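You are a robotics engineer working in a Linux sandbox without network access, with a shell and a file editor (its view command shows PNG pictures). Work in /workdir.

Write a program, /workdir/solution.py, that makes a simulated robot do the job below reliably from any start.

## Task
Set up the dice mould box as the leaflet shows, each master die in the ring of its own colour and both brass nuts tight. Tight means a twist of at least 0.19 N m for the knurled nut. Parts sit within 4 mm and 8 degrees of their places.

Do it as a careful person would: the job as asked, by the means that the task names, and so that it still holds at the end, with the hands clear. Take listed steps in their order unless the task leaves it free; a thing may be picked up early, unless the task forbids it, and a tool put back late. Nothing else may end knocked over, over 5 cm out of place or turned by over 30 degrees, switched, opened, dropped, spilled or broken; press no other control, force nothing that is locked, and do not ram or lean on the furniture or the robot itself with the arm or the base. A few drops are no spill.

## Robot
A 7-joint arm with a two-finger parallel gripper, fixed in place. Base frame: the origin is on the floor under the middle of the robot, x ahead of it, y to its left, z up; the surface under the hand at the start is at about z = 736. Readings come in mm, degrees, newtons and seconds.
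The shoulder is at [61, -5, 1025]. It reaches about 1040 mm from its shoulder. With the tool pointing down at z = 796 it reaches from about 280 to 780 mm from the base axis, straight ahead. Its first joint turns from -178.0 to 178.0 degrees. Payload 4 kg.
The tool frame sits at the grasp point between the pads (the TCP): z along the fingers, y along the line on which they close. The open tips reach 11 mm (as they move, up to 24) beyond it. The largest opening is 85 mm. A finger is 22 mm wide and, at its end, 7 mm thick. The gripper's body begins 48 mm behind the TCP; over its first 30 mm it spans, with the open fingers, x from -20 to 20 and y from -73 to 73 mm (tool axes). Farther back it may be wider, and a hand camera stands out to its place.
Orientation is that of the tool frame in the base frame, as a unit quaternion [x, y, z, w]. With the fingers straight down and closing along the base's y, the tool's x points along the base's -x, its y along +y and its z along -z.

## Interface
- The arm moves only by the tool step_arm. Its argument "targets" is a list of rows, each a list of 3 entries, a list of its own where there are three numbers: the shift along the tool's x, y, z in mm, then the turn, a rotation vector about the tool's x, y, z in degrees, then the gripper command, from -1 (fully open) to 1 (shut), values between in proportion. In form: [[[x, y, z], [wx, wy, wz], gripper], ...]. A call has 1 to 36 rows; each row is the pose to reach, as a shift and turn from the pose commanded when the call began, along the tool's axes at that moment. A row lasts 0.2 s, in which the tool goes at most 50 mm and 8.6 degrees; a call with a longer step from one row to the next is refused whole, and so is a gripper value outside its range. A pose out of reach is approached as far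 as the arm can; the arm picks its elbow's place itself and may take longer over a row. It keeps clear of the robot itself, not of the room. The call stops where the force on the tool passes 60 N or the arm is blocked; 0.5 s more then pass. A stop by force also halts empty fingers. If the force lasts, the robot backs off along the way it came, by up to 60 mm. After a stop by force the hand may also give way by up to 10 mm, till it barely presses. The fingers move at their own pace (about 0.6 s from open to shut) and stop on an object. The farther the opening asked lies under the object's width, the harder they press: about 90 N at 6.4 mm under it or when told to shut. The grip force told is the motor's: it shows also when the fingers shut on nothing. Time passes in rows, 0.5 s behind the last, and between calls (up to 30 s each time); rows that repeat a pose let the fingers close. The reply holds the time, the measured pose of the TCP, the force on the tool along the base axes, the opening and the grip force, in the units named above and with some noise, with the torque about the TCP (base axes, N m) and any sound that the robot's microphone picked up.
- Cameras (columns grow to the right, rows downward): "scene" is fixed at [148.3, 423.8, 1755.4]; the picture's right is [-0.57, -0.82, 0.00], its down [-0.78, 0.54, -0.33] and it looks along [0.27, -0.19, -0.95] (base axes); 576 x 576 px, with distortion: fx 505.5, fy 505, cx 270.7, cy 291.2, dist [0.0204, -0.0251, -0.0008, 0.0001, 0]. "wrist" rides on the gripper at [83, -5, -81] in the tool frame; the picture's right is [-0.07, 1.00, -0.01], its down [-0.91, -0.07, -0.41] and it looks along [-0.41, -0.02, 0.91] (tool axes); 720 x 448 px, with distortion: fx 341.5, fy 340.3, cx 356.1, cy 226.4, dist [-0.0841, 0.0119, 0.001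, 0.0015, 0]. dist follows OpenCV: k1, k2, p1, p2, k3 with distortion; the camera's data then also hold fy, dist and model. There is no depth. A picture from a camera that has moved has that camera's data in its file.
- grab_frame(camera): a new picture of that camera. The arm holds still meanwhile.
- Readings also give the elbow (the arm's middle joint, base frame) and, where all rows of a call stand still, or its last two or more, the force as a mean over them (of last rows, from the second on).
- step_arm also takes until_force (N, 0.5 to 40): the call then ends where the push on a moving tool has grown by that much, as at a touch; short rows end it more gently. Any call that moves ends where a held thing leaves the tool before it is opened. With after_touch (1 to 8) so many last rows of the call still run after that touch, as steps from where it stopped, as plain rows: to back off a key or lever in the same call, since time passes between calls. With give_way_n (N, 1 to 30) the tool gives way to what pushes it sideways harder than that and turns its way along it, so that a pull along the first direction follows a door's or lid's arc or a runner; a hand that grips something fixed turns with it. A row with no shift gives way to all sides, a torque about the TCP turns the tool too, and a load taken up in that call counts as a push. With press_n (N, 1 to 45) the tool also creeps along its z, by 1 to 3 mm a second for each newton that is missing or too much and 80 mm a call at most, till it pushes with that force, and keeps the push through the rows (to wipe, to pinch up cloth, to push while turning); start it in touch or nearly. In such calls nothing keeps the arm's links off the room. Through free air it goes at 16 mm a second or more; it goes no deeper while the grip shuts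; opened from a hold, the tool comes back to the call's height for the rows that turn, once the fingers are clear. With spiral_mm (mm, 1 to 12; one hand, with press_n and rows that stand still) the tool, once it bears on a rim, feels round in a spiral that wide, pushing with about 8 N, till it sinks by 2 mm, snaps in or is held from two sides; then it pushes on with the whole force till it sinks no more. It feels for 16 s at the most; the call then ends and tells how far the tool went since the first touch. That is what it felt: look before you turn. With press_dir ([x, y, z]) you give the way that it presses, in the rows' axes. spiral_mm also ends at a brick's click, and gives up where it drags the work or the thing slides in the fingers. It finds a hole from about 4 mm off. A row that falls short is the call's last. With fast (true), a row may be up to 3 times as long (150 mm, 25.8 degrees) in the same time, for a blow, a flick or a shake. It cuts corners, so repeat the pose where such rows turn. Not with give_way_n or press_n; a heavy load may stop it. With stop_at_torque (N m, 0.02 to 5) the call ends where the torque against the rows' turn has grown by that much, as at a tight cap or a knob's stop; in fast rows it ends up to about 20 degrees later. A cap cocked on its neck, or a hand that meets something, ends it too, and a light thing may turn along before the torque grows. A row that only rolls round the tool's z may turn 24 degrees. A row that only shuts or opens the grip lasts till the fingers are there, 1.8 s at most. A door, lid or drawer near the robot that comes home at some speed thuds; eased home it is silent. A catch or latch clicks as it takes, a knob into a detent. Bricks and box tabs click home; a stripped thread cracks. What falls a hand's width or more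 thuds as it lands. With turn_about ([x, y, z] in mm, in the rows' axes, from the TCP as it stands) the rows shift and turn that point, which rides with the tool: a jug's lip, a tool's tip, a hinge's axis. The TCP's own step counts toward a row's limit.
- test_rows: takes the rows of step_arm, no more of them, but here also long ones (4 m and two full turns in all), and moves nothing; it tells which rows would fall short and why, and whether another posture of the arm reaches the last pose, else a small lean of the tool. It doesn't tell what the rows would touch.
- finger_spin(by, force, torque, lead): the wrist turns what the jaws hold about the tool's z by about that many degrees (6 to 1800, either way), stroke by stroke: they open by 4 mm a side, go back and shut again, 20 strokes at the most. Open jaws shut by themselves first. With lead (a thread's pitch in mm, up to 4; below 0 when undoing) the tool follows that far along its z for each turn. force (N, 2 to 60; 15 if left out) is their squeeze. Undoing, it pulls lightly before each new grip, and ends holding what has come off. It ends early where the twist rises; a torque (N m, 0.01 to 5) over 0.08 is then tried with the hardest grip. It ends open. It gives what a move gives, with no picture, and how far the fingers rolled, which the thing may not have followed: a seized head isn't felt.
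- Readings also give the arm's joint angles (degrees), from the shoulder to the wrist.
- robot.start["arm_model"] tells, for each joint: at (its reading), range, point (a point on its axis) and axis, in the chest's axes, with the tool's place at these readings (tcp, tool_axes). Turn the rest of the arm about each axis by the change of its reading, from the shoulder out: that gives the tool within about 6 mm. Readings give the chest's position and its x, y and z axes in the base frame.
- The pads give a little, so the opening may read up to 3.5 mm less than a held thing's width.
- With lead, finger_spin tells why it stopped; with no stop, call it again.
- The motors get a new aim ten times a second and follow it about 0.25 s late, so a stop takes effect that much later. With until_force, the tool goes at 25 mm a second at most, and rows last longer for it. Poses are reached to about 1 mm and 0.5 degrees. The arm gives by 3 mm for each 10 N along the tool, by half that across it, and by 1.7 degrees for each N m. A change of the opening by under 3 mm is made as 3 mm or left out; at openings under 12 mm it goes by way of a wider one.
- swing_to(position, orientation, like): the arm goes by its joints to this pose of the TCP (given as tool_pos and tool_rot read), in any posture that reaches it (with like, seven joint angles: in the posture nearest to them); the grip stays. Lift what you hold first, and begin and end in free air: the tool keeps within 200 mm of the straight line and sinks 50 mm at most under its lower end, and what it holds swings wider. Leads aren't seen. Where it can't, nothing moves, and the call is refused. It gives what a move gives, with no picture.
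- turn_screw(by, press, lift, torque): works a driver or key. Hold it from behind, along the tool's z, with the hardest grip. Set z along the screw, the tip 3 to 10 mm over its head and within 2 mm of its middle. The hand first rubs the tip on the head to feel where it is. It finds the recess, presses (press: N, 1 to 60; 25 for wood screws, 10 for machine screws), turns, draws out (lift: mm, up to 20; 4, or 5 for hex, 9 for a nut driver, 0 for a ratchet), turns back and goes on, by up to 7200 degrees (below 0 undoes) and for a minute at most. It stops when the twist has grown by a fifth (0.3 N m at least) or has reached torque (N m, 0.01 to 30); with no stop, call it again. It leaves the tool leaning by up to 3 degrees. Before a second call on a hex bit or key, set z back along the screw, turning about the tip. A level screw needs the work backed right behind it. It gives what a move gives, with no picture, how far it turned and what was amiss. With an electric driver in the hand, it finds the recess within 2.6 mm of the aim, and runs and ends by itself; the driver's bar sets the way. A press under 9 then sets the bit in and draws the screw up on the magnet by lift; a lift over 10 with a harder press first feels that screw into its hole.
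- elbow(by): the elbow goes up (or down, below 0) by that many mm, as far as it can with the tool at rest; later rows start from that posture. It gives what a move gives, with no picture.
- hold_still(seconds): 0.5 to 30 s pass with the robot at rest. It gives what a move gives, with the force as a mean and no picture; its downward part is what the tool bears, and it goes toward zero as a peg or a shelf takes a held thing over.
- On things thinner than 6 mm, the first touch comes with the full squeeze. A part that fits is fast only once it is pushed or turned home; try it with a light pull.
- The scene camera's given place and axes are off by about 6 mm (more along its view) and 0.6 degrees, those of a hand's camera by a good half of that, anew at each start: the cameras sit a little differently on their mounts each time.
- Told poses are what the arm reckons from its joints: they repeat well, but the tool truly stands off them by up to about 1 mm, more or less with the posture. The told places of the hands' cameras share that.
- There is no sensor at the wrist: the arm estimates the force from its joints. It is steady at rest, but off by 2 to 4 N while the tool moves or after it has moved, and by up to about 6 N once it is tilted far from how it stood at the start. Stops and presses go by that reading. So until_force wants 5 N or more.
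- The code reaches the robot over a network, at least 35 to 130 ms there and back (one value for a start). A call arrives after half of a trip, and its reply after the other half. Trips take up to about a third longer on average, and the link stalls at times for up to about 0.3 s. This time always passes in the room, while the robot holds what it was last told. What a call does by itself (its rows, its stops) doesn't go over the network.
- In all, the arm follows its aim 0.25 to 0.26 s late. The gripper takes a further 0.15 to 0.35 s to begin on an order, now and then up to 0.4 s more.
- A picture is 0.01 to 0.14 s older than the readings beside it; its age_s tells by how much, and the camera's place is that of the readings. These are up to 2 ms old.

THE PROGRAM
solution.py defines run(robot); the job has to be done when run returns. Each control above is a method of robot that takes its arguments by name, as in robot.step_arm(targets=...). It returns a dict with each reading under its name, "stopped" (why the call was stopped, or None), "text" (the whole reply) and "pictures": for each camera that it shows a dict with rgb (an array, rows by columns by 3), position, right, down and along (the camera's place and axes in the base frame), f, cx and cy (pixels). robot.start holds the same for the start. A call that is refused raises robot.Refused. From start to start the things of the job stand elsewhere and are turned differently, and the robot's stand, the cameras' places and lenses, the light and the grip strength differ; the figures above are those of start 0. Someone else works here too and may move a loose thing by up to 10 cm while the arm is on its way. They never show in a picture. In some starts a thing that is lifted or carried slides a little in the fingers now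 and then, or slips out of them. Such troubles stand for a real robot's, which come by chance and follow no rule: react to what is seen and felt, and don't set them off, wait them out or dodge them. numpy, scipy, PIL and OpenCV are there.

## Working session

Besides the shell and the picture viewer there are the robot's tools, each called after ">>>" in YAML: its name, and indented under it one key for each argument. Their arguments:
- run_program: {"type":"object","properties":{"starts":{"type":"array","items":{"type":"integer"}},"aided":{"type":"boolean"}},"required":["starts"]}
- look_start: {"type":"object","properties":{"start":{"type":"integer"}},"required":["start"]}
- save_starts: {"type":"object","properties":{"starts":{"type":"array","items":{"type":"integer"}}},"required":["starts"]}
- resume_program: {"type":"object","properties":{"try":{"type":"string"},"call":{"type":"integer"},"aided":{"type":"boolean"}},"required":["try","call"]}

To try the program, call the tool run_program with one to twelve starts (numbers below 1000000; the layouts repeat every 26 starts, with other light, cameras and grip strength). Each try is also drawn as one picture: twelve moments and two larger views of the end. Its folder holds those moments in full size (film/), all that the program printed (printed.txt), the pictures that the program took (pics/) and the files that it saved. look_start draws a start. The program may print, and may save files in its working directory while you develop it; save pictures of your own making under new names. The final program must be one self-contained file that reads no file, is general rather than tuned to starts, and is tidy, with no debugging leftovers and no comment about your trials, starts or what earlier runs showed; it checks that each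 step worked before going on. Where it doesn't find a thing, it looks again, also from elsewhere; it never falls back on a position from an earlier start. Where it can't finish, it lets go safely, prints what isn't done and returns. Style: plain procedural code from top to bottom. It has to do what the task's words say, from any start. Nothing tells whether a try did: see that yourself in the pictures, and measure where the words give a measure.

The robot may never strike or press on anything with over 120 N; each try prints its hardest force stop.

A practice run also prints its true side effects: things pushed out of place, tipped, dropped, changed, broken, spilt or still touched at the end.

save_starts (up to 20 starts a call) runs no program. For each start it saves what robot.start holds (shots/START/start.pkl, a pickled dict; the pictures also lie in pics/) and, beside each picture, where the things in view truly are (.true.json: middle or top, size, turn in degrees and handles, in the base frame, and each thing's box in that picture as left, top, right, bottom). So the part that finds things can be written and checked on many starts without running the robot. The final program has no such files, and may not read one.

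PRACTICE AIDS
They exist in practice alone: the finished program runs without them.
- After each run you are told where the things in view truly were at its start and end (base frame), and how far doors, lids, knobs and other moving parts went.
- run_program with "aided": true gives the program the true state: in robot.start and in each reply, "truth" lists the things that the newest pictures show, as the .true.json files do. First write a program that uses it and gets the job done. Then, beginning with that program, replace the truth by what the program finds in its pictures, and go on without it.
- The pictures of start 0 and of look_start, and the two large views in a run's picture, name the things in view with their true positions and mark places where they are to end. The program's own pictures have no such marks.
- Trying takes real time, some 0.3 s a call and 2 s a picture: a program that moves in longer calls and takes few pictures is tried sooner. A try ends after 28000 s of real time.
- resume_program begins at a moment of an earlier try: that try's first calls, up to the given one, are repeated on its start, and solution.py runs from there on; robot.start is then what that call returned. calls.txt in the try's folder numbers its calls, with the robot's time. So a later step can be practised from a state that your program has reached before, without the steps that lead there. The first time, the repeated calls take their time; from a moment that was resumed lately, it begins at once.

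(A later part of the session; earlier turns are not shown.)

```bash
cd /workdir && cat src/e_plan.py src/f_handle.py
```

```text
# ---------------------------------------------------------------- choosing a grip

def obstacles(but=None):
    """Points on everything that stands on the table, but one part."""
    clouds = [placed(kit["plate"], block((*-PLATE, 0), (*PLATE, 0)))]
    clouds += [placed(kit["plate"], block((x - 2.5, -2.5, 0), (x + 2.5, 2.5, STUD_HEIGHT), (5, 5, 5))) for x, _ in STUDS]
    clouds += [placed(kit["rack"], block((*-RACK, 0), (*RACK, 0)))] if "rack" in kit else []
    clouds += [body(part["kind"], part["pose"]) for part in kit["loose"] if part is not but]
    clouds += [body(part["kind"], on_plate(part["place"])) for part in kit["fitted"]]
    return np.vstack(clouds)


def awkwardness(position, axes, opening, points):
    """How near the open hand comes to the table or these points, and how far its wrist is turned; infinite if it won't do."""
    if posture(position, axes) is None:
        return np.inf
    boxes = hand_boxes(opening)
    middles, halves = boxes.mean(axis=1), (boxes[:, 1] - boxes[:, 0]) / 2
    bottoms = position[2] + middles @ axes[2] - halves @ abs(axes[2])
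    near = points[(points[:, 2] > bottoms.min() - 0.5) & (np.linalg.norm(points - position, axis=1) < 220)]
    local = (near - position) @ axes
    gap = np.linalg.norm(np.maximum(abs(local[:, None] - middles) - halves, 0), axis=2).min(initial=bottoms[4:].min() - kit["table"])
    return np.inf if gap < 1 else max(8 - gap, 0) ** 2 / 2 + abs(wrap(azimuth(axes[:, 1]) + 90 - bearing(position))) / 60


def pad_place(part, handle, axes, upward, pad_height):
    """The tool position at which the pads cover most of the handle, and that cover (0 to 1).

    The pads stay clear of what the part rests on, and pad_height above its lowest point once upward points up.
    """
    points = body(part["kind"], part["pose"])
    line = placed(part["pose"], np.linspace(*handle, 15))
    offsets = block((-12, 0, -12), (12, 0, 12), (1, 1, 0.5))
    tips = line.mean(axis=0) + offsets @ axes.T
    local = (line - tips[:, None]) @ axes
    cover = np.clip(np.minimum(11 - abs(local[..., 0]), -local[..., 2]), 0, 3).mean(axis=1) / 3 - 0.003 * abs(offsets[:, 0])
    for normal, least in ((UP, 1.6), (upward, pad_height)):
        cover[tips @ normal - 11 * abs(axes[:, 0] @ normal) < (points @ normal).min() + least] = 0
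    return tips[cover.argmax()] - tip_reach(width_of(part)) * axes[:, 2], cover.max()


def width_of(part):
    return WIDTHS[shape_of(part["kind"])] * kit["scale"]


def approaches(part):
    """The headings from which the jaws can take a part, each with the angle by which it leans back toward the wrist."""
    axis = axes_of(part["pose"])[:, 2]
    if shape_of(part["kind"]) not in PROFILES:
        return [(part["pose"][5] + side, 0) for side in (0, 180)]
    if abs(axis[2]) > 0.95:
        return [(bearing(part["pose"]) + side, 0 if axis[2] > 0 else 90) for side in range(-150, 151, 15)]
    lean = np.degrees(np.arccos(axis[2]))
    return [(azimuth(axis) + 180, lean), (azimuth(axis), -lean)]


def plan(part, goals, pad_height, tilts, stand_up=True):
    """The best way to take a part and to bring it to one of the goals; None if there is none.

    A goal is the point that the part is to rest on and the heading of the hand there.
    """
    points, width, pose = obstacles(part), width_of(part), part["pose"]
    grips = []
    for heading, lean in approaches(part):
        for tilt in tilts:
            axes, last_tilt = hand(heading, tilt), tilt - lean * stand_up
            upward = axes @ hand(0, last_tilt)[2]
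            for handle in HANDLES[shape_of(part["kind"])] if -40 < last_tilt < 70 else []:
                position, cover = pad_place(part, handle, axes, upward, pad_height)
                cost = abs(tilt) / 8 + abs(handle[0][0]) / 10 + 1 / max(cover, 1e-3)
                cost += max(awkwardness(position - back * axes[:, 2], axes, width + 11, points) for back in (0, 50))
                if cost < 60:
                    grips.append(dict(cost=cost, position=position, axes=axes, last_tilt=last_tilt,
                                      rise=pose[:3] @ upward - (body(part["kind"], pose) @ upward).min()))
    best = dict(cost=np.inf)
    for grip in sorted(grips, key=lambda grip: grip["cost"])[:12]:
        origin = (pose[:3] - grip["position"]) @ grip["axes"]
        for point, heading in goals if grip["cost"] + 2 < best["cost"] else []:
            axes = hand(heading, grip["last_tilt"])
            cost = grip["cost"] + awkwardness(point + UP * grip["rise"] - axes @ origin, axes, width + 7, points)
            if cost < best["cost"] - 0.01:
                best = dict(grip, cost=cost, point=point, heading=heading)
    say('# plan', part["kind"], len(grips), *[np.round(v, 1) for k, v in best.items() if k in ('cost', 'last_tilt', 'point', 'heading')], ht(best['axes']) if 'axes' in best else '')
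    return best if "point" in best else None


def free_spots(part):
    """Goals on clear patches of the mat near a part."""
    room = cKDTree(obstacles(part)[:, :2]).query(kit["mat"][:, :2])[0]
    merit = np.minimum(room, 65) - 0.08 * np.linalg.norm(kit["mat"] - part["pose"][:3], axis=1)
    goals = []
    for _ in range(4):
        point = kit["mat"][merit.argmax()]
        merit[np.linalg.norm(kit["mat"] - point, axis=1) < 70] = -np.inf
        goals += [(point, bearing(point) + side) for side in (0, -30, 30, -60, 60, -100, 100, -150, 150)]
    return goals


# ---------------------------------------------------------------- taking and fitting parts

def forget(part):
    kit["loose"] = [other for other in kit["loose"] if other is not part]


def choose(robot, kind):
    """A loose part of this kind whose pose is known."""
    while kit["doubtful"]:
        view = look_at(robot, np.r_[kit["doubtful"].pop()[:2], kit["table"]], 380)
        note_parts([view], False)
    if all(part["kind"] != kind for part in kit["loose"]):
        survey(robot)
    for part in sorted((part for part in kit["loose"] if part["kind"] == kind), key=lambda part: -part["fitness"]):
        pose = part["pose"] if part["examined"] else examine(robot, part)
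        if pose is not None:
            part.update(pose=pose, examined=True)
            return part
        forget(part)
    raise Setback("it was not found")


def pose_seen(view, part):
    """The pose of a part by the last picture before it is taken; None if it has gone."""
    if part["kind"] in WALLS:
        rack, share = fit([view], warmth, rack_edges, kit["rack"], [1, 1, 0.3, 0, 0, 0.3, 0], (4, 2))
        say('# rack', rack - kit["rack"], share)
        slot = (part["pose"][:3] - kit["rack"][:3]) @ axes_of(kit["rack"]) / kit["scale"]
        return np.r_[placed(rack, slot), rack[3:]] if share > 0.5 else part["pose"]
    if part["kind"] == "frame":
        pose, share = fit([view], warmth, frame_edges, part["pose"], [3, 3, 0.3, 0, 0, 2, 0], (7, 4, 2))
        say('# frame', pose - part["pose"], share)
        return pose if share > 0.6 else None
    return locate([view], part["kind"], [part["pose"]], 18)


def take(robot, part, grip):
    """Look at the part from close by, grip it and lift it."""
    position, axes, width = grip["position"], grip["axes"], width_of(part)
    set_jaws(robot, width + 11)
    travel(robot, position - 50 * axes[:, 2], axes)
    pose = pose_seen(snapshot(robot), part)
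    if pose is None:
        forget(part)
        kit["doubtful"].append(part["pose"][:3])
        raise Setback("it is not where it was seen")
    swivel = turn([0, 0, wrap(pose[5] - part["pose"][5], 180)])
    position, axes = pose[:3] + swivel @ (position - part["pose"][:3]), swivel @ axes
    position[2], part["pose"] = grip["position"][2], pose
    if np.linalg.norm(position - grip["position"]) > 3 and awkwardness(position, axes, width + 11, obstacles(part)) > grip["cost"] + 10:
        raise Setback("it has to be taken from another side")
    if glide(robot, position - 36 * axes[:, 2], axes) and glide(robot, position, pace=5, until_force=9):
        gripped = set_jaws(robot, width - 6)
        if abs(gripped - width) < 3 and arm["reading"]["grip_force"] > 15:
            position, axes = tool_pose()
            arm["held"] = dict(part=part, width=gripped, home=axes, axes=(swivel @ grip["axes"]).T @ axes_of(pose), origin=(pose[:3] - position) @ axes)
            arm["held"]["origin"][1] = (pose[:3] - arm["aim"][0]) @ arm["aim"][1][:, 1]
    forget(part)
    if not arm["held"]:
        kit["doubtful"].append(pose[:3])
        raise Setback("the fingers did not get hold of it")
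    snapshot(robot)  #DBG
    glide(robot, arm["aim"][0] + UP * 20, pace=7)


def tool_for(point, heading, grip):
    """The tool pose that brings the held part to rest on a point."""
    axes = hand(heading, grip["last_tilt"])
    if shape_of(arm["held"]["part"]["kind"]) not in PROFILES:
        facing = 0 if arm["held"]["axes"][0, 0] > 0 else 180
        axes = turn([0, 0, heading + facing]) @ arm["held"]["axes"].T
    return point + UP * grip["rise"] - axes @ arm["held"]["origin"], axes


def release(robot):
    """Open the fingers and draw them away."""
    width, arm["held"] = arm["held"]["width"], None
    set_jaws(robot, width + 7)
    glide(robot, arm["aim"][0] + UP * 55, pace=20)


def set_down(robot, position, axes):
    """Lower the held part till it rests, at about this tool pose, and leave it there."""
    travel(robot, position + UP * 20, axes)
    glide(robot, position - UP * 3, pace=2, until_force=5)
    part, pose = arm["held"]["part"], held_pose()
    release(robot)
    if upright(pose):
        pose[3:5] = 0
    pose[2] += floor_at(pose) - body(part["kind"], pose)[:, 2].min()
    kit["loose"].append(dict(part, pose=pose, fitness=9, examined=upright(pose)))


def rearrange(robot, part):
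    """Stand a part up within easy reach, or else lay it so that this can be done next."""
    goals = free_spots(part)
    grip = plan(part, goals, 2.0, range(-35, 66, 5))
    if grip is None and abs(axes_of(part["pose"])[2, 2]) < 0.95:
        grip = plan(part, goals, 1.6, range(-30, 61, 10), stand_up=False)
    if grip is None:
        raise Setback("there is no room for the fingers")
    take(robot, part, grip)
    set_down(robot, *tool_for(grip["point"], grip["heading"], grip))


def check_hold(view):
    """See how the part sits in the fingers by now."""
    kind, guess = arm["held"]["part"]["kind"], held_pose()
    if kind == "frame":
        pose, share = fit([view], warmth, frame_edges, guess, [3, 3, 4, 3, 4, 1, 0], (16, 12, 8, 5, 3, 2))
        say('# hold', pose - guess, share)
        if share < 0.5:
            raise Setback("it has slid in the fingers")
        position, axes = tool_pose()
        arm["held"].update(origin=(pose[:3] - position) @ axes, axes=axes.T @ axes_of(pose))
    elif kind not in WALLS:
        pose, share = fit([view], lambda view: contrast(view, kind, guess, np.ones(3)),
                          lambda view, pose: round_edges(view, pose, kind), guess, [0.2, 0.2, 3, 0, 0, 0, 0], (8, 4, 2))
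        say('# hold', (pose - guess)[:3], round(share, 2))


def push_home(robot, position, depth):
    """Lower the held part to the tool position at which it is home, feeling for the opening if it meets the rim."""
    for _ in range(3):
        glide(robot, position + UP * min(depth + 4, arm["aim"][0][2] - position[2]), pace=4, until_force=7) and \
            glide(robot, position - UP * 4, pace=1.2, until_force=7)
        short = tool_pose()[0][2] - position[2]
        say('# short', round(short, 1), (tool_pose()[0] - position)[:2])
        if short < 1.8:
            return
        options = dict(spiral_mm=3) if short > depth - 2.5 else {}
        step(robot, np.zeros((6, 2, 3)), press_n=16, **options)
        arm["aim"] = tool_pose()
        position = np.r_[arm["aim"][0][:2], position[2]]
        if arm["aim"][0][2] - position[2] < 1.8:
            return
    raise Setback("it did not go into its seat")


def stands_there(view, kind, place):
    """Whether a picture shows a round part in its place on the plate."""
    _, agreement = match_silhouette([view], kind, [on_plate(place)], 3)
    say('# stands %.2f' % agreement)
    return agreement > 0.35


def fit_part(robot, kind, place):
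    """One attempt to bring a part of this kind to its place, [x, y, z, yaw]; False if it was only made ready for that."""
    part, shape = choose(robot, kind), shape_of(kind)
    seat = np.add(place, [0, 0, np.vstack(pieces(kind))[:, 2].min(), 0])
    sides = range(0, 360, 15) if shape in PROFILES else (0, 180)
    if kind == "nut":
        sides = azimuth(place) + np.array([0, -45, 45])
    goals = [(on_plate(seat)[:3], on_plate(seat)[5] + side) for side in sides]
    grip = upright(part["pose"]) and plan(part, goals, PAD_HEIGHTS[shape] * kit["scale"], (0,) if shape in PROFILES else range(0, 46, 5))
    if not grip and shape not in PROFILES:
        raise Setback("it is out of reach")
    if not grip:
        rearrange(robot, part)
        return False
    side = grip["heading"] - kit["plate"][5]
    take(robot, part, grip)
    depth = SEAT_DEPTHS[shape] * kit["scale"]
    hover = UP * (16 + (WALL_HEIGHT * kit["scale"] if kind == "short wall" else depth))
    for _ in range(3):
        position, axes = tool_for(on_plate(seat)[:3], kit["plate"][5] + side, grip)
        travel(robot, position + UP * 70, axes)
        glide(robot, position + hover, pace=5, until_force=9)
        view = snapshot(robot)
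        check_hold(view)
        if track_plate(view, kit["plate"]):
            break
        find_plate_again(robot)
    else:
        raise Setback("the plate could not be made out")
    position, axes = tool_for(on_plate(seat)[:3], kit["plate"][5] + side, grip)
    glide(robot, position + hover - UP * 4, axes)
    push_home(robot, position, depth)
    release(robot)
    kit["fitted"].append(dict(kind=kind, place=place))
    view = snapshot(robot)
    track_plate(view, kit["plate"])
    if shape in PROFILES and not stands_there(view, kind, place) and \
            not stands_there(look_at(robot, on_plate(place)[:3], 260, 50), kind, place):
        kit["fitted"].pop()
        kit["doubtful"].append(position)
        raise Setback("it does not stand in its place")
    return True


def let_go(robot):
    """Free the hand after a setback: a held part is put down in a safe place."""
    if not arm["held"]:
        set_jaws(robot, max(arm["opening"], arm["reading"]["gripper_width"] + 4))
    glide(robot, arm["aim"][0] + UP * 20, pace=7)
    if arm["held"]:
        part = arm["held"]["part"]
        if shape_of(part["kind"]) in PROFILES:
            point, heading = free_spots(part)[0]
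            axes = turn([0, 0, heading - azimuth(arm["aim"][1][:, 1]) - 90]) @ arm["aim"][1]
            point = point + UP * (held_pose()[2] - body(part["kind"], held_pose())[:, 2].min())
        else:
            point, axes = part["pose"][:3], arm["held"]["home"]
        set_down(robot, point - axes @ arm["held"]["origin"], axes)


def persist(robot, name, action, *arguments):
    """Repeat an action till it tells of success, freeing the hand after each setback."""
    for _ in range(10):
        try:
            if action(robot, *arguments) is not False:
                return
        except (Setback, robot.Refused) as setback:
            print(f"{name}: {setback}")
            say('# SETBACK', name, setback)
            try:
                let_go(robot)
            except (Setback, robot.Refused) as another:
                print(f"{name}: {another}")
    raise Setback(f"{name} failed again and again")
```

```bash
cd /workdir && cat src/g_nuts.py src/z_run.py; cat dev/mk.sh dev/gen.sh dev/ed.py dev/off.py; ls dev src; cat src/dbg.py 2>/dev/null
```

```text
# ---------------------------------------------------------------- the nuts

def reach_nut(robot, stud, turned):
    """Put the open fingers round the nut on a stud, with the wrist wound back for a full stroke."""
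    height = STUD_HEIGHT - SEAT_DEPTHS["nut"] + PAD_HEIGHTS["nut"] - turned / 360
    place = [*stud, max(height, FRAME_HEIGHT + PAD_HEIGHTS["nut"]), 0]
    width = WIDTHS["nut"] * kit["scale"]
    if not track_plate(look_at(robot, on_plate([*1.1 * stud, 0, 0])[:3], 300), kit["plate"]):
        find_plate_again(robot)
    position = on_plate(place)[:3] + UP * tip_reach(width)
    set_jaws(robot, width + 11)
    travel(robot, position + UP * 25, hand(bearing(position) + STROKE / 2))
    if not glide(robot, position, pace=4, until_force=9):
        raise Setback("the fingers met something on their way to the nut")


def grip_nut(robot):
    if abs(set_jaws(robot, 0) - WIDTHS["nut"] * kit["scale"]) > 4:
        raise Setback("the nut is not between the fingers")


def open_round_nut(robot):
    set_jaws(robot, WIDTHS["nut"] * kit["scale"] + 9)


def stroke_left():
    position, axes = arm["aim"]
    return wrap(azimuth(axes[:, 0]) - bearing(position)) + STROKE / 2


def wind_back(robot):
    open_round_nut(robot)
    roll(robot, stroke_left() - STROKE)
    grip_nut(robot)


def run_down(robot, nut, angle):
    """Spin a nut that is still clear of the frame till it has been turned by this angle in all."""
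    while nut["turned"] < angle - 5:
        if stroke_left() < 30:
            wind_back(robot)
        stroke = min(stroke_left(), angle - nut["turned"])
        before = stroke_left()
        free = roll(robot, stroke, stroke / 360, stop_at_torque=0.35)
        nut["turned"] += before - stroke_left()
        if not free:
            return


def bears_twist(robot):
    """Turn on in small steps for as long as the nut resists; True once it bears well over the twist that is asked."""
    twists = []
    while stroke_left() > 0 and (len(twists) < 4 or np.mean(twists[-3:]) > 0.12):
        roll(robot, 2.5)
        twists.append(arm["reading"]["torque"][2])
        if sum(twists[-3:]) / 3 > 2.4 * TIGHT or sum(twists[-8:]) / 8 > 1.8 * TIGHT:
            say('# twists OK', twists)
            return True
    say('# twists', twists)
    return False


def tighten(robot, nut):
    """Turn a nut slowly till it is tight, bearing down on it so that the plate does not turn along."""
    tight = False
    while not tight:
        if nut["turned"] > 3600:
            raise Setback("the nut does not come tight")
        if stroke_left() < 50:
            wind_back(robot)
        before = stroke_left()
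        roll(robot, 0, 9)
        if not roll(robot, before - 30, before / 360, pace=8, stop_at_torque=0.28):
            roll(robot, 0, 9)
            tight = bears_twist(robot)
        glide(robot, np.r_[arm["aim"][0][:2], tool_pose()[0][2]])
        nut["turned"] += before - stroke_left()
    say('# NOTE turned', nut["turned"], (tool_pose()[0][2] - tip_reach(arm["reading"]["gripper_width"]) - kit["plate"][2]) / kit["scale"])


def work_nut(robot, nut, tight):
    """Run a nut down till it is just clear of the frame and, if asked, tighten it."""
    reach_nut(robot, nut["stud"], nut["turned"])
    grip_nut(robot)
    run_down(robot, nut, 7 * STROKE)
    if tight:
        tighten(robot, nut)
    open_round_nut(robot)
    snapshot(robot)  #DBG
    glide(robot, arm["aim"][0] + UP * 55, pace=20)


# ---------------------------------------------------------------- the job

def steps():
    """The leaflet's steps in their order, as name, action and arguments."""
    first, second = (dict(stud=stud, turned=0.0) for stud in STUDS)
    places = [(colour, [*SOCKETS[kit["rings"].index(colour)], -SEAT_DEPTHS["die"], 0]) for colour in DICE]
    places += [("cone", [*hole, -SEAT_DEPTHS["cone"], 0]) for hole in CONE_HOLES]
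    places += [("long wall", [0, side * GROOVE[1], -SEAT_DEPTHS["long wall"], 0]) for side in (1, -1)]
    places += [("short wall", [side * GROOVE[0], 0, -SEAT_DEPTHS["short wall"], 90]) for side in (1, -1)]
    places += [("frame", [0, 0, FRAME_HEIGHT, 0])]
    places += [("nut", [*stud, STUD_HEIGHT - SEAT_DEPTHS["nut"], 0]) for stud in STUDS]
    return [(f"fitting the {kind} die" if kind in DICE else f"fitting a {kind}", fit_part, kind, place) for kind, place in places] + [
        ("running the first nut down", work_nut, first, False),
        ("tightening the second nut", work_nut, second, True),
        ("tightening the first nut", work_nut, first, True)]


def run(robot):
    learn_arm(robot.start)
    scene = robot.start["pictures"]["scene"]
    table = 740.0
    middle = scene["position"] + np.array(scene["along"]) * (table - scene["position"][2]) / scene["along"][2]
    kit.clear()
    kit.update(table=table, middle=middle, scale=1.0, loose=[], fitted=[], doubtful=[], surveys=0)
    to_do = [("finding the kit", survey)]
    try:
        persist(robot, *to_do[0])
        say('# kit', kit['plate'], arm['mount_error'], kit['rings'], *['\n#  %s %s %.2f' % (p['kind'], p['pose'][:2], p['fitness']) for p in kit['loose']])
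        to_do = steps()
        while to_do:
            say('## ', to_do[0][0], arm['reading']['clock'])
            persist(robot, *to_do[0])
            to_do.pop(0)
        look_at(robot, kit["plate"][:3], 330)
        print("The mould box is set up and both nuts are tight.")
    except Setback as setback:
        print(f"Stopped: {setback}. Not done: " + ", ".join(item[0] for item in to_do))
cd /workdir; cat src/[a-y]_*.py $1 dev/dbg.py > solution.py; python3 -m py_compile solution.py
# gen.sh run pic : resume the whole job from that picture
cd /workdir; sed -e 's/^    learn_arm(robot.start)$/    restore(robot);A,K=dict(arm),dict(kit)/' -e '/^    scene = /d;/^    table = /d;/^    middle = /d;/^    kit.clear/d;/^    kit.update(table/d' -e '0,/^        persist(robot, \*to_do\[0\])/{/^        persist(robot, \*to_do\[0\])/d}' -e 's/to_do = steps()/to_do = steps()[len(kit["fitted"]):]/' src/z_run.py > dev/_gen.py
python3 dev/res.py $1 $2 dev/_gen.py
def rep(f,a,b):
    p='/workdir/src/'+f;s=open(p).read()
    assert s.count(a)==1,(s.count(a),a)
    open(p,'w').write(s.replace(a,b))
def fun(f,name,text):
    """replace a top-level function (empty text removes it)"""
    import re
    p='/workdir/src/'+f;s=open(p).read();i=s.index('\ndef '+name+'(')+1
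    m=re.search(r'\n\n\n(?=\S)',s[i:]);j=i+m.end() if m else len(s)
    open(p,'w').write(s[:i]+(text.strip('\n')+('\n\n\n' if m else '\n') if text else '')+s[j:] if m or text else s[:i].rstrip('\n')+'\n')
# offline helpers: loads the sources, replays logged pictures
import glob,pickle,sys,json,time
sys.path.insert(0,'/workdir/dev')
from mont import mont
for f in sorted(glob.glob('/workdir/src/[a-y]_*.py')): exec(compile(open(f).read(),f,'exec'))
np.set_printoptions(precision=2,suppress=True,linewidth=170)
class Fake:
    def __init__(s,r): s.r=r
    def grab_frame(s,camera): return s.r
def load(run): return pickle.load(open(f'/workdir/runs/{run}/log.pkl','rb'))
def mk(entry):
    arm['reading']=entry[2];return snapshot(Fake(entry[1]))
def begin(n): kit.clear();learn_arm(pickle.load(open(f'/workdir/shots/{n}/start.pkl','rb')))
def truth(n): return json.load(open(f'/workdir/shots/{n}/pics/000_scene.true.json'))['things']
def bgr(v): return np.clip(v['rgb'][...,::-1],0,255).astype(np.uint8).copy()
def grey(a): return cv2.cvtColor(np.clip(a*255,0,255).astype(np.uint8),cv2.COLOR_GRAY2BGR)
def dots(im,uv,c=(0,255,255),r=0):
    for p in np.reshape(uv,(-1,2)): cv2.circle(im,tuple(np.round(p).astype(int).tolist()),r,c,-1)
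    return im
def crop(v,P,pad=14,size=300,img=None):
    uv=project(v,P);a=np.clip(uv.min(0)-pad,0,[700,430]).astype(int);b=np.clip(uv.max(0)+pad,a+10,[720,448]).astype(int)
    z=size/max(b-a)
    im=cv2.resize((bgr(v) if img is None else img)[a[1]:b[1],a[0]:b[0]],None,fx=z,fy=z,interpolation=cv2.INTER_CUBIC)
    return dots(im,(uv-a+.5)*z-.5,(255,255,255),1 if z>2 else 0)
QUIET=[False]
def say(*a):
    if not QUIET[0]: print(*a)
def ht(R): return np.degrees([np.arctan2(R[0,1],-R[1,1]),np.arctan2(R[2,0],-R[2,2]),R[2,1]])
def at(e):
    arm.clear();kit.clear();import copy;arm.update(copy.deepcopy(e[3]));kit.update(copy.deepcopy(e[4]));return mk(e)
dev:
_gen.py
_res.py
a1.py
a2.py
a3.py
cam0.py
dbg.py
ds.pkl
ds.py
e1.py
ed.py
gen.sh
lib0.py
mk.sh
mont.py
off.py
pics.py
q0.pkl
res.py
sum.py
t1.py
t2.py
t3.py
t4.py
t5.py
t6.py
t7.py
tr.sh
x1.py
x2.py
x3.py
x4.py
x5.py

src:
a_head.py
b_motion.py
c_camera.py
d_find.py
e_plan.py
f_handle.py
g_nuts.py
z_run.py
```

```bash
cd /workdir && cat dev/dbg.py dev/sum.py dev/tr.sh dev/res.py dev/t5.py; ls runs shots; ls runs/020_start102 | head -20
```

```text
# ---- development wrapper: logs calls and pictures
import pickle,time,traceback
np.set_printoptions(precision=2,suppress=True,linewidth=170)
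LOG=[];OUT=[]
def say(*a): OUT.append(' '.join(str(x) for x in a))
def ht(R): return np.degrees([np.arctan2(R[0,1],-R[1,1]),np.arctan2(R[2,0],-R[2,2]),R[2,1]])
class Spy:
    def __init__(s,r): s.r=r;s.start=r.start;s.Refused=r.Refused;s.n=0
    def __getattr__(s,name):
        def call(**k):
            r=getattr(s.r,name)(**k);s.n+=1
            st='/'.join(f.name for f in traceback.extract_stack()[:-1] if f.name in globals() and f.name not in('run','main','step','swing','snapshot','job','persist','fit_part','glide','travel'))
            if name=='grab_frame':
                import copy
                LOG.append((st,r,arm['reading'],copy.deepcopy({a:b for a,b in arm.items() if a!='reading'}),copy.deepcopy(kit),s.n));say(s.n,'PIC',len(LOG)-1,st)
            elif 'tool_pos' in r:
                R=Rotation.from_quat(r['tool_rot']).as_matrix()
                extra=[l for l in r['text'].split('\n') if l.split(':')[0] not in ('clock','tool_pos','tool_rot','force','torque','gripper_width','grip_force','joint angles','elbow','chest position','chest axes','truth','mean force') and not l.startswith('joints allow')]
                say(s.n,name[:5],st,{a:b for a,b in k.items() if a not in('targets','position','orientation','like')} or '','t',r['clock'],'p',*r['tool_pos'],'h',*ht(R).round(1),'F',*r['force'],'T',*r['torque'],'w',r['gripper_width'],r['grip_force'],*extra)
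            return r
        return call
job=run
def run(robot):
    t=time.time()
    try: job(Spy(robot))
    finally:
        pickle.dump(LOG,open('log.pkl','wb'));open('trace.txt','w').write('\n'.join(OUT)+'\n');print('real',round(time.time()-t))
# short report of runs: sum.py prefix [v]
import sys,glob,re,numpy as np
for d in sorted(glob.glob(f'/workdir/runs/{sys.argv[1]}*')):
    try: T=open(d+'/trace.txt').read().split('\n')
    except FileNotFoundError: continue
    print('==',d.split('/')[-1]);stp='';last=''
    def nums(l): return [float(x) for x in re.findall(r'-?\d+\.?\d*(?:e-?\d+)?',l)]
    def col(p,i): return [nums(l)[i] for l in T if l.startswith(p)] or [np.nan]
    for l in T:
        if l.startswith('## '): stp=l[4:].replace('fitting ','')
        if l[:1].isdigit(): last=l.split()[0]
        if l.startswith(('# SETBACK','# REFUSED','# twists','# NOTE')): print(' ',last,re.sub(r' +',' ',l[2:170]))
        elif 'heard' in l or 'spiral' in l or 'press_n' in l or ('stopped' in l and 'as much as was asked' not in l and 'torque grew' not in l):
            print(' ',last,stp,l.split()[2],re.sub(r'; the commanded.*','',l[l.index(' w '):])[:140])
    print('  plate share min %.2f agree min %.2f share min %.2f stands min %.2f'%(min(col('# plate',-1)),min(col('# locate',-2)),min(col('# locate',-1)),min(col('# stands',0))),'short',*col('# short',0))
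# tr.sh run from to : compact trace
awk -v a=$2 -v b=$3 '$1+0>0{n=$1} n>=a&&n<=b' /workdir/runs/$1/trace.txt | sed -E 's/step_ //; s/work_nut\///; s/\/roll//; s/; the commanded.*//; s/stopped in row/STOP/; s/: the force on the tool changed by as much as was asked//; s/ t [0-9.]+ p / p /; s/stop_at_torque/sat/;s/until_force/uf/' | cut -c1-${4:-150}
# usage: res.py run pic file  -> solution.py with the state of that picture embedded; call restore(robot) first
import sys,pickle,base64,subprocess
L=pickle.load(open(f'/workdir/runs/{sys.argv[1]}/log.pkl','rb'));e=L[int(sys.argv[2])]
blob=base64.b64encode(pickle.dumps((e[3],e[4]))).decode()
open('/workdir/dev/_res.py','w').write(open(sys.argv[3]).read()+f'''

def restore(robot):
    import pickle,base64
    a,k=pickle.loads(base64.b64decode({blob!r}));arm.update(a);kit.update(k)
    arm['reading']=robot.hold_still(seconds=0.5)
''')
subprocess.run(['sh','/workdir/dev/mk.sh','dev/_res.py']);print('resume at call',e[5])
from off import *
QUIET[0]=True
N={'four':'red','six-':'orange','eigh':'yellow','ten-':'green','perc':'pink','twel':'blue','twen':'purple','regi':'cone','shor':'short wall','long':'long wall','clam':'frame','knur':'nut'}
exec(open('src/z_run.py').read())
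for n in list(range(26))+[27]:
    begin(n);T=truth(n);s=T[0]['size'][0]/256;z=T[0]['foot_top_z'][0];t0=time.time()
    kit.update(table=z,scale=s,plate=np.r_[T[0]['centre'][:2],z+18*s,0,0,T[0]['yaw'],s],fitted=[],rings=list(DICE))
    kit['loose']=[dict(kind=N[t['name'][:4]],pose=np.r_[t['centre'][:2],t['foot_top_z'][0]+8*s*('clamp' in t['name']),0,0,t['yaw'],s]) for t in T[1:]]
    g=block((-200,-800,z),(900,800,z),(10,10,1));r=np.linalg.norm((g-arm['shoulder'])[:,:2],axis=1);kit['mat']=g[(r>400)&(r<670)&(np.linalg.norm(g-kit['plate'][:3],axis=1)<500)]
    out=[]
    for _,act,*a in steps()[:18]:
        kind,place=a;shape=shape_of(kind);P=[p for p in kit['loose'] if p['kind']==kind]
        if P:
            part=P[0];seat=np.add(place,[0,0,np.vstack(pieces(kind))[:,2].min(),0])
            goals=[(on_plate(seat)[:3],on_plate(seat)[5]+x) for x in (range(0,360,15) if shape in PROFILES else (0,180))]
            g=plan(part,goals,PAD_HEIGHTS[shape]*s,(0,) if shape in PROFILES else range(0,46,5))
            if g: out.append('%s%d'%(kind[0],g['cost'])+('/%d'%g['last_tilt'] if g['last_tilt'] else ''))
            else:
                g=plan(part,free_spots(part),2,range(-35,66,5));out.append(kind[0].upper()+('%d/%d'%(g['cost'],g['last_tilt']) if g else '-FAIL'))
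            forget(part)
        kit['fitted'].append(dict(kind=kind,place=place))
    print(n,*out,'%.0fs'%(time.time()-t0))
runs:
003_start3
004_start0
005_start0
006_start0
007_start1
007_start2
008_start0
009_start0
010_start0
011_start0
012_start0
013_start0
014_start0
016_start0
016_start3
016_start6
017_start3
018_start3
019_start3
020_start101
020_start102
020_start103
020_start104
020_start105
020_start106
020_start108
020_start109

shots:
0
1
10
101
102
103
104
105
106
108
109
11
12
13
14
15
16
17
18
19
2
20
21
22
23
24
25
26
27
28
29
3
30
31
4
5
52
53
54
55
6
7
8
9
calls.txt
film
film.png
log.pkl
pics
printed.txt
solution.py
trace.txt
```

View /workdir/start0/pics/000_scene.png

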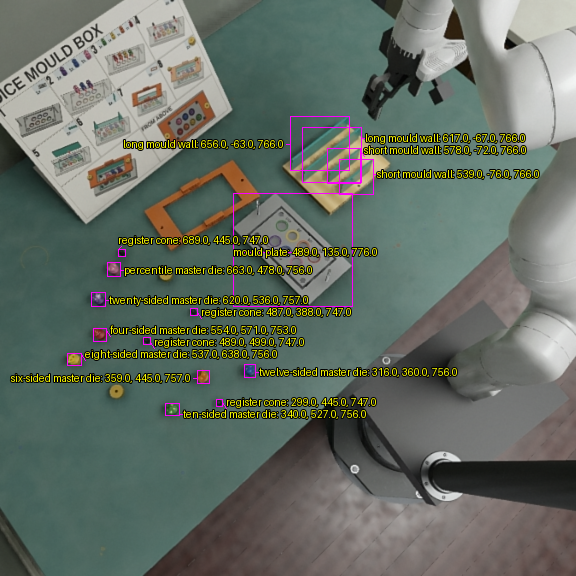

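```bash
cd /workdir && python3 dev/sum.py 020 | cut -c1-220; grep -n '^## ' runs/020_start105/trace.txt
```

```text
== 020_start101
  53 the purple die 68.5 push_home  w 22.0 42.9 the tool went since the first touch: [-1.0, 0.5, -5.4] stopped in row 6: it sank and bears again, or is held from two sides
  61 SETBACK fitting the blue die it is not where it was seen
  150 the green die 216.7 push_home  w 22.0 43.3 the tool went since the first touch: [1.2, 4.8, 0.2] stopped in row 6: it sank and bears again, or is held from two sides
  232 SETBACK fitting the red die it is not where it was seen
  243 SETBACK fitting the red die it is not where it was seen
  254 SETBACK fitting the red die it is not where it was seen
  265 SETBACK fitting the red die it is not where it was seen
  276 SETBACK fitting the red die it is not where it was seen
  287 SETBACK fitting the red die it is not where it was seen
  298 SETBACK fitting the red die it is not where it was seen
  309 SETBACK fitting the red die it is not where it was seen
  320 SETBACK fitting the red die it is not where it was seen
  331 SETBACK fitting the red die it is not where it was seen
  plate share min 0.86 agree min 0.05 share min 0.00 stands min 0.56 short 5.0 -0.1 -0.2 4.3 -0.0 -0.1
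== 020_start102
  46 the purple die 64.7 {'until_force':  w 14.4 0.0 stopped in row 10: the held thing left the tool
  46 SETBACK fitting the purple die it slipped out of the fingers
  81 REFUSED swing [-36.6 54.36 0. 86.3 -41.33 91.81 152.03]
  105 the purple die 64.7 push_home  w 20.5 52.8 the tool went since the first touch: [-4.2, -3.7, -4.6] stopped in row 6: it sank and bears again, or is held from two sides
  113 SETBACK fitting the blue die it is not where it was seen
  156 the blue die 199.7 push_home  w 20.5 52.8 the tool went since the first touch: [-5.8, -2.3, -4.7]
  222 the green die 362.1 push_home  w 20.5 53.0 the tool went since the first touch: [-5.9, 3.8, 0.0]
  302 the red die 464.2 push_home  w 20.5 53.4 the tool went since the first touch: [-4.0, 4.9, -4.7] stopped in row 6: it sank and bears again, or is held from two sides
  361 a cone 556.6 push_home  w 11.2 57.3 the tool went since the first touch: [-5.6, 2.0, 0.0]
  399 a cone 620.4 push_home  w 11.2 50.0 the tool went since the first touch: [1.3, 2.6, 0.0]
  521 a short wall 844.9 push_home  w 4.3 89.3
  655 twists OK [0.14, 0.38, 0.33, 0.29, 0.22, 0.48, 0.37, 0.32, 0.41]
  656 NOTE turned 1321.8612675815673 64.33413485335033
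  673 twists [-0.24, -0.35, -0.06, -0.06]
  681 twists [-0.04, 0.05, 0.11, 0.13]
  689 twists [0.01, 0.08, 0.15, 0.06]
  700 twists OK [0.06, 0.2, 0.27, 0.3, 0.38, 0.51, 0.5]
  701 NOTE turned 2074.450272475567 60.69741982692088
  plate share min 0.08 agree min -0.02 share min 0.00 stands min 0.52 short 4.5 5.0 -0.4 4.2 0.2 0.1 4.4 0.0 3.8 4.2 -0.3 -0.3 -0.4 -0.4 4.6 1.2 -1.4 -1.1 -1.0
== 020_start103
  64 the purple die 64.0 push_home  w 21.6 42.7 the tool went since the first touch: [-0.7, 0.9, -5.1] stopped in row 6: it sank and bears again, or is held from two sides
  86 the blue die 121.6 push_home  w 22.0 45.5 the tool went since the first touch: [-2.1, 0.0, -4.9] stopped in row 6: it sank and bears again, or is held from two sides
  129 the green die 188.3 push_home  w 21.6 42.4 the tool went since the first touch: [-1.7, 0.7, -5.7] stopped in row 6: it sank and bears again, or is held from two sides
  158 SETBACK fitting the orange die it is not where it was seen
  175 SETBACK fitting the orange die it is not where it was seen
  192 SETBACK fitting the orange die it is not where it was seen
  209 SETBACK fitting the orange die it is not where it was seen
  226 SETBACK fitting the orange die it is not where it was seen
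  243 SETBACK fitting the orange die it is not where it was seen
  260 SETBACK fitting the orange die it is not where it was seen
  277 SETBACK fitting the orange die it is not where it was seen
  294 SETBACK fitting the orange die it is not where it was seen
  311 SETBACK fitting the orange die it is not where it was seen
  plate share min 0.90 agree min 0.70 share min 0.29 stands min 0.60 short 4.9 4.8 -0.3 5.9 -0.2
== 020_start104
  72 the purple die 72.5 push_home  w 20.4 45.5 the tool went since the first touch: [-0.6, -1.0, -4.9]
  80 SETBACK fitting the blue die it is not where it was seen
  105 the blue die 139.8 push_home  w 20.4 44.9 the tool went since the first touch: [-0.3, -0.2, -4.8]
  143 the pink die 194.1 push_home  w 20.4 49.2 the tool went since the first touch: [-0.6, -0.4, -4.5]
  165 the green die 263.6 push_home  w 20.4 45.0 the tool went since the first touch: [1.9, -3.5, 0.0]
  203 the yellow die 307.9 push_home  w 20.4 45.5 the tool went since the first touch: [-0.5, -3.3, -4.6]
  225 the orange die 377.7 push_home  w 21.6 47.4 the tool went since the first touch: [-2.1, 1.6, -4.6]
  263 the red die 421.1 push_home  w 20.4 46.1 the tool went since the first touch: [-3.1, -0.1, -0.1]
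  266 the red die 421.1 push_home  w 20.4 44.9 the tool went since the first touch: [3.3, -2.1, -5.5] stopped in row 6: it sank and bears again, or is held from two sides
  383 SETBACK fitting a long wall the fingers did not get hold of it
  394 SETBACK fitting a long wall the fingers did not get hold of it
  413 SETBACK fitting a long wall it was not found
  429 SETBACK fitting a long wall it was not found
  435 REFUSED swing [100.99 10.42 0. 95.34 1.98 54.72 -5.7 ]
  437 REFUSED swing [106.37 21.35 0. 95.42 7.53 21.89 -10.15]
  445 SETBACK fitting a long wall it was not found
  461 SETBACK fitting a long wall it was not found
  477 SETBACK fitting a long wall it was not found
  493 SETBACK fitting a long wall it was not found
  509 SETBACK fitting a long wall it was not found
  515 REFUSED swing [100.99 10.42 0. 95.34 1.98 54.72 -5.7 ]
  517 REFUSED swing [106.37 21.35 0. 95.42 7.53 21.89 -10.15]
  525 SETBACK fitting a long wall it was not found
  plate share min 0.14 agree min 0.00 share min 0.00 stands min 0.44 short 5.2 5.2 4.7 4.7 4.8 4.7 5.7 5.8 0.3 0.2 0.4 0.2
== 020_start105
  111 SETBACK fitting the pink die it is not where it was seen
  128 SETBACK fitting the pink die it is not where it was seen
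  145 SETBACK fitting the pink die it is not where it was seen
  162 SETBACK fitting the pink die it is not where it was seen
  230 the green die 350.2 push_home  w 20.8 36.7 the tool went since the first touch: [-1.7, 2.8, -4.9] stopped in row 6: it sank and bears again, or is held from two sides
  252 the yellow die 410.3 push_home  w 20.8 35.7 the tool went since the first touch: [-3.1, -0.5, -4.6] stopped in row 6: it sank and bears again, or is held from two sides
  337 a cone 530.6 push_home  w 11.7 41.6 the tool went since the first touch: [-3.6, -1.2, -4.7] stopped in row 6: it sank and bears again, or is held from two sides
  459 a short wall 715.8 push_home  w 4.7 70.3
  618 twists OK [0.06, 0.43, 0.83, 1.26]
  619 NOTE turned 2073.824926625613 62.08063890605244
  635 twists OK [0.24, 0.55, 0.81]
  636 NOTE turned 2026.4283419226722 62.05279999080065
  plate share min 0.82 agree min 0.50 share min 0.41 stands min 0.55 short -0.1 -0.2 0.4 5.0 5.0 -0.2 0.4 -0.6 4.7 0.1 -0.2 -0.3 -0.3 2.9 -0.5 -2.1 -0.7 -0.5
== 020_start106
  53 the purple die 68.8 push_home  w 20.5 60.4 the tool went since the first touch: [1.8, 0.1, -4.4]
  75 the blue die 113.6 push_home  w 20.5 49.4 the tool went since the first touch: [-3.1, -0.2, 0.1]
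  90 the pink die 159.0 t  w 14.4 0.1 heard: thud stopped: the held thing left the tool
  90 SETBACK fitting the pink die it slipped out of the fingers
  139 the pink die 159.0 t  w 14.4 0.1 heard: thud stopped: the held thing left the tool
  139 SETBACK fitting the pink die it slipped out of the fingers
  163 SETBACK fitting the pink die the arm did not get there
  plate share min 0.92 agree min 0.64 share min 0.61 stands min 0.56 short 4.5 4.6
== 020_start108
  78 the blue die 100.8 push_home  w 22.4 25.8
  81 the blue die 100.8 push_home  w 22.4 25.7
  84 the blue die 100.8 push_home  w 22.4 26.0
  84 SETBACK fitting the blue die it did not go into its seat
  87 the blue die 100.8 let_go/set_down  w 16.4 0.0 heard: thud stopped: the held thing left the tool
  plate share min 0.97 agree min 0.72 share min 0.61 stands min 0.68 short -0.3 3.1 3.1 3.1
== 020_start109
  57 SETBACK fitting the blue die it is not where it was seen
  104 the blue die 89.5 push_home  w 20.5 55.5 the tool went since the first touch: [-0.1, -1.3, -4.4]
  196 SETBACK fitting the yellow die it was not found
  212 SETBACK fitting the yellow die it was not found
  228 SETBACK fitting the yellow die it was not found
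  244 SETBACK fitting the yellow die it was not found
  260 SETBACK fitting the yellow die it was not found
  276 SETBACK fitting the yellow die it was not found
  292 SETBACK fitting the yellow die it was not found
  308 SETBACK fitting the yellow die it was not found
  324 SETBACK fitting the yellow die it was not found
  340 SETBACK fitting the yellow die it was not found
  plate share min 0.92 agree min 0.15 share min 0.00 stands min 0.63 short -0.2 4.3 0.3 -0.2
56:##  fitting the purple die 66.4
103:##  fitting the blue die 117.4
132:##  fitting the pink die 143.2
264:##  fitting the green die 350.2
313:##  fitting the yellow die 410.3
343:##  fitting the orange die 449.6
372:##  fitting the red die 477.2
401:##  fitting a cone 504.2
430:##  fitting a cone 530.6
460:##  fitting a cone 568.6
489:##  fitting a cone 597.6
537:##  fitting a long wall 649.9
564:##  fitting a long wall 684.0
591:##  fitting a short wall 715.8
619:##  fitting a short wall 746.5
646:##  fitting a frame 773.4
673:##  fitting a nut 803.6
700:##  fitting a nut 830.7
727:##  running the first nut down 857.5
764:##  tightening the second nut 951.1
814:##  tightening the first nut 1069.8
```

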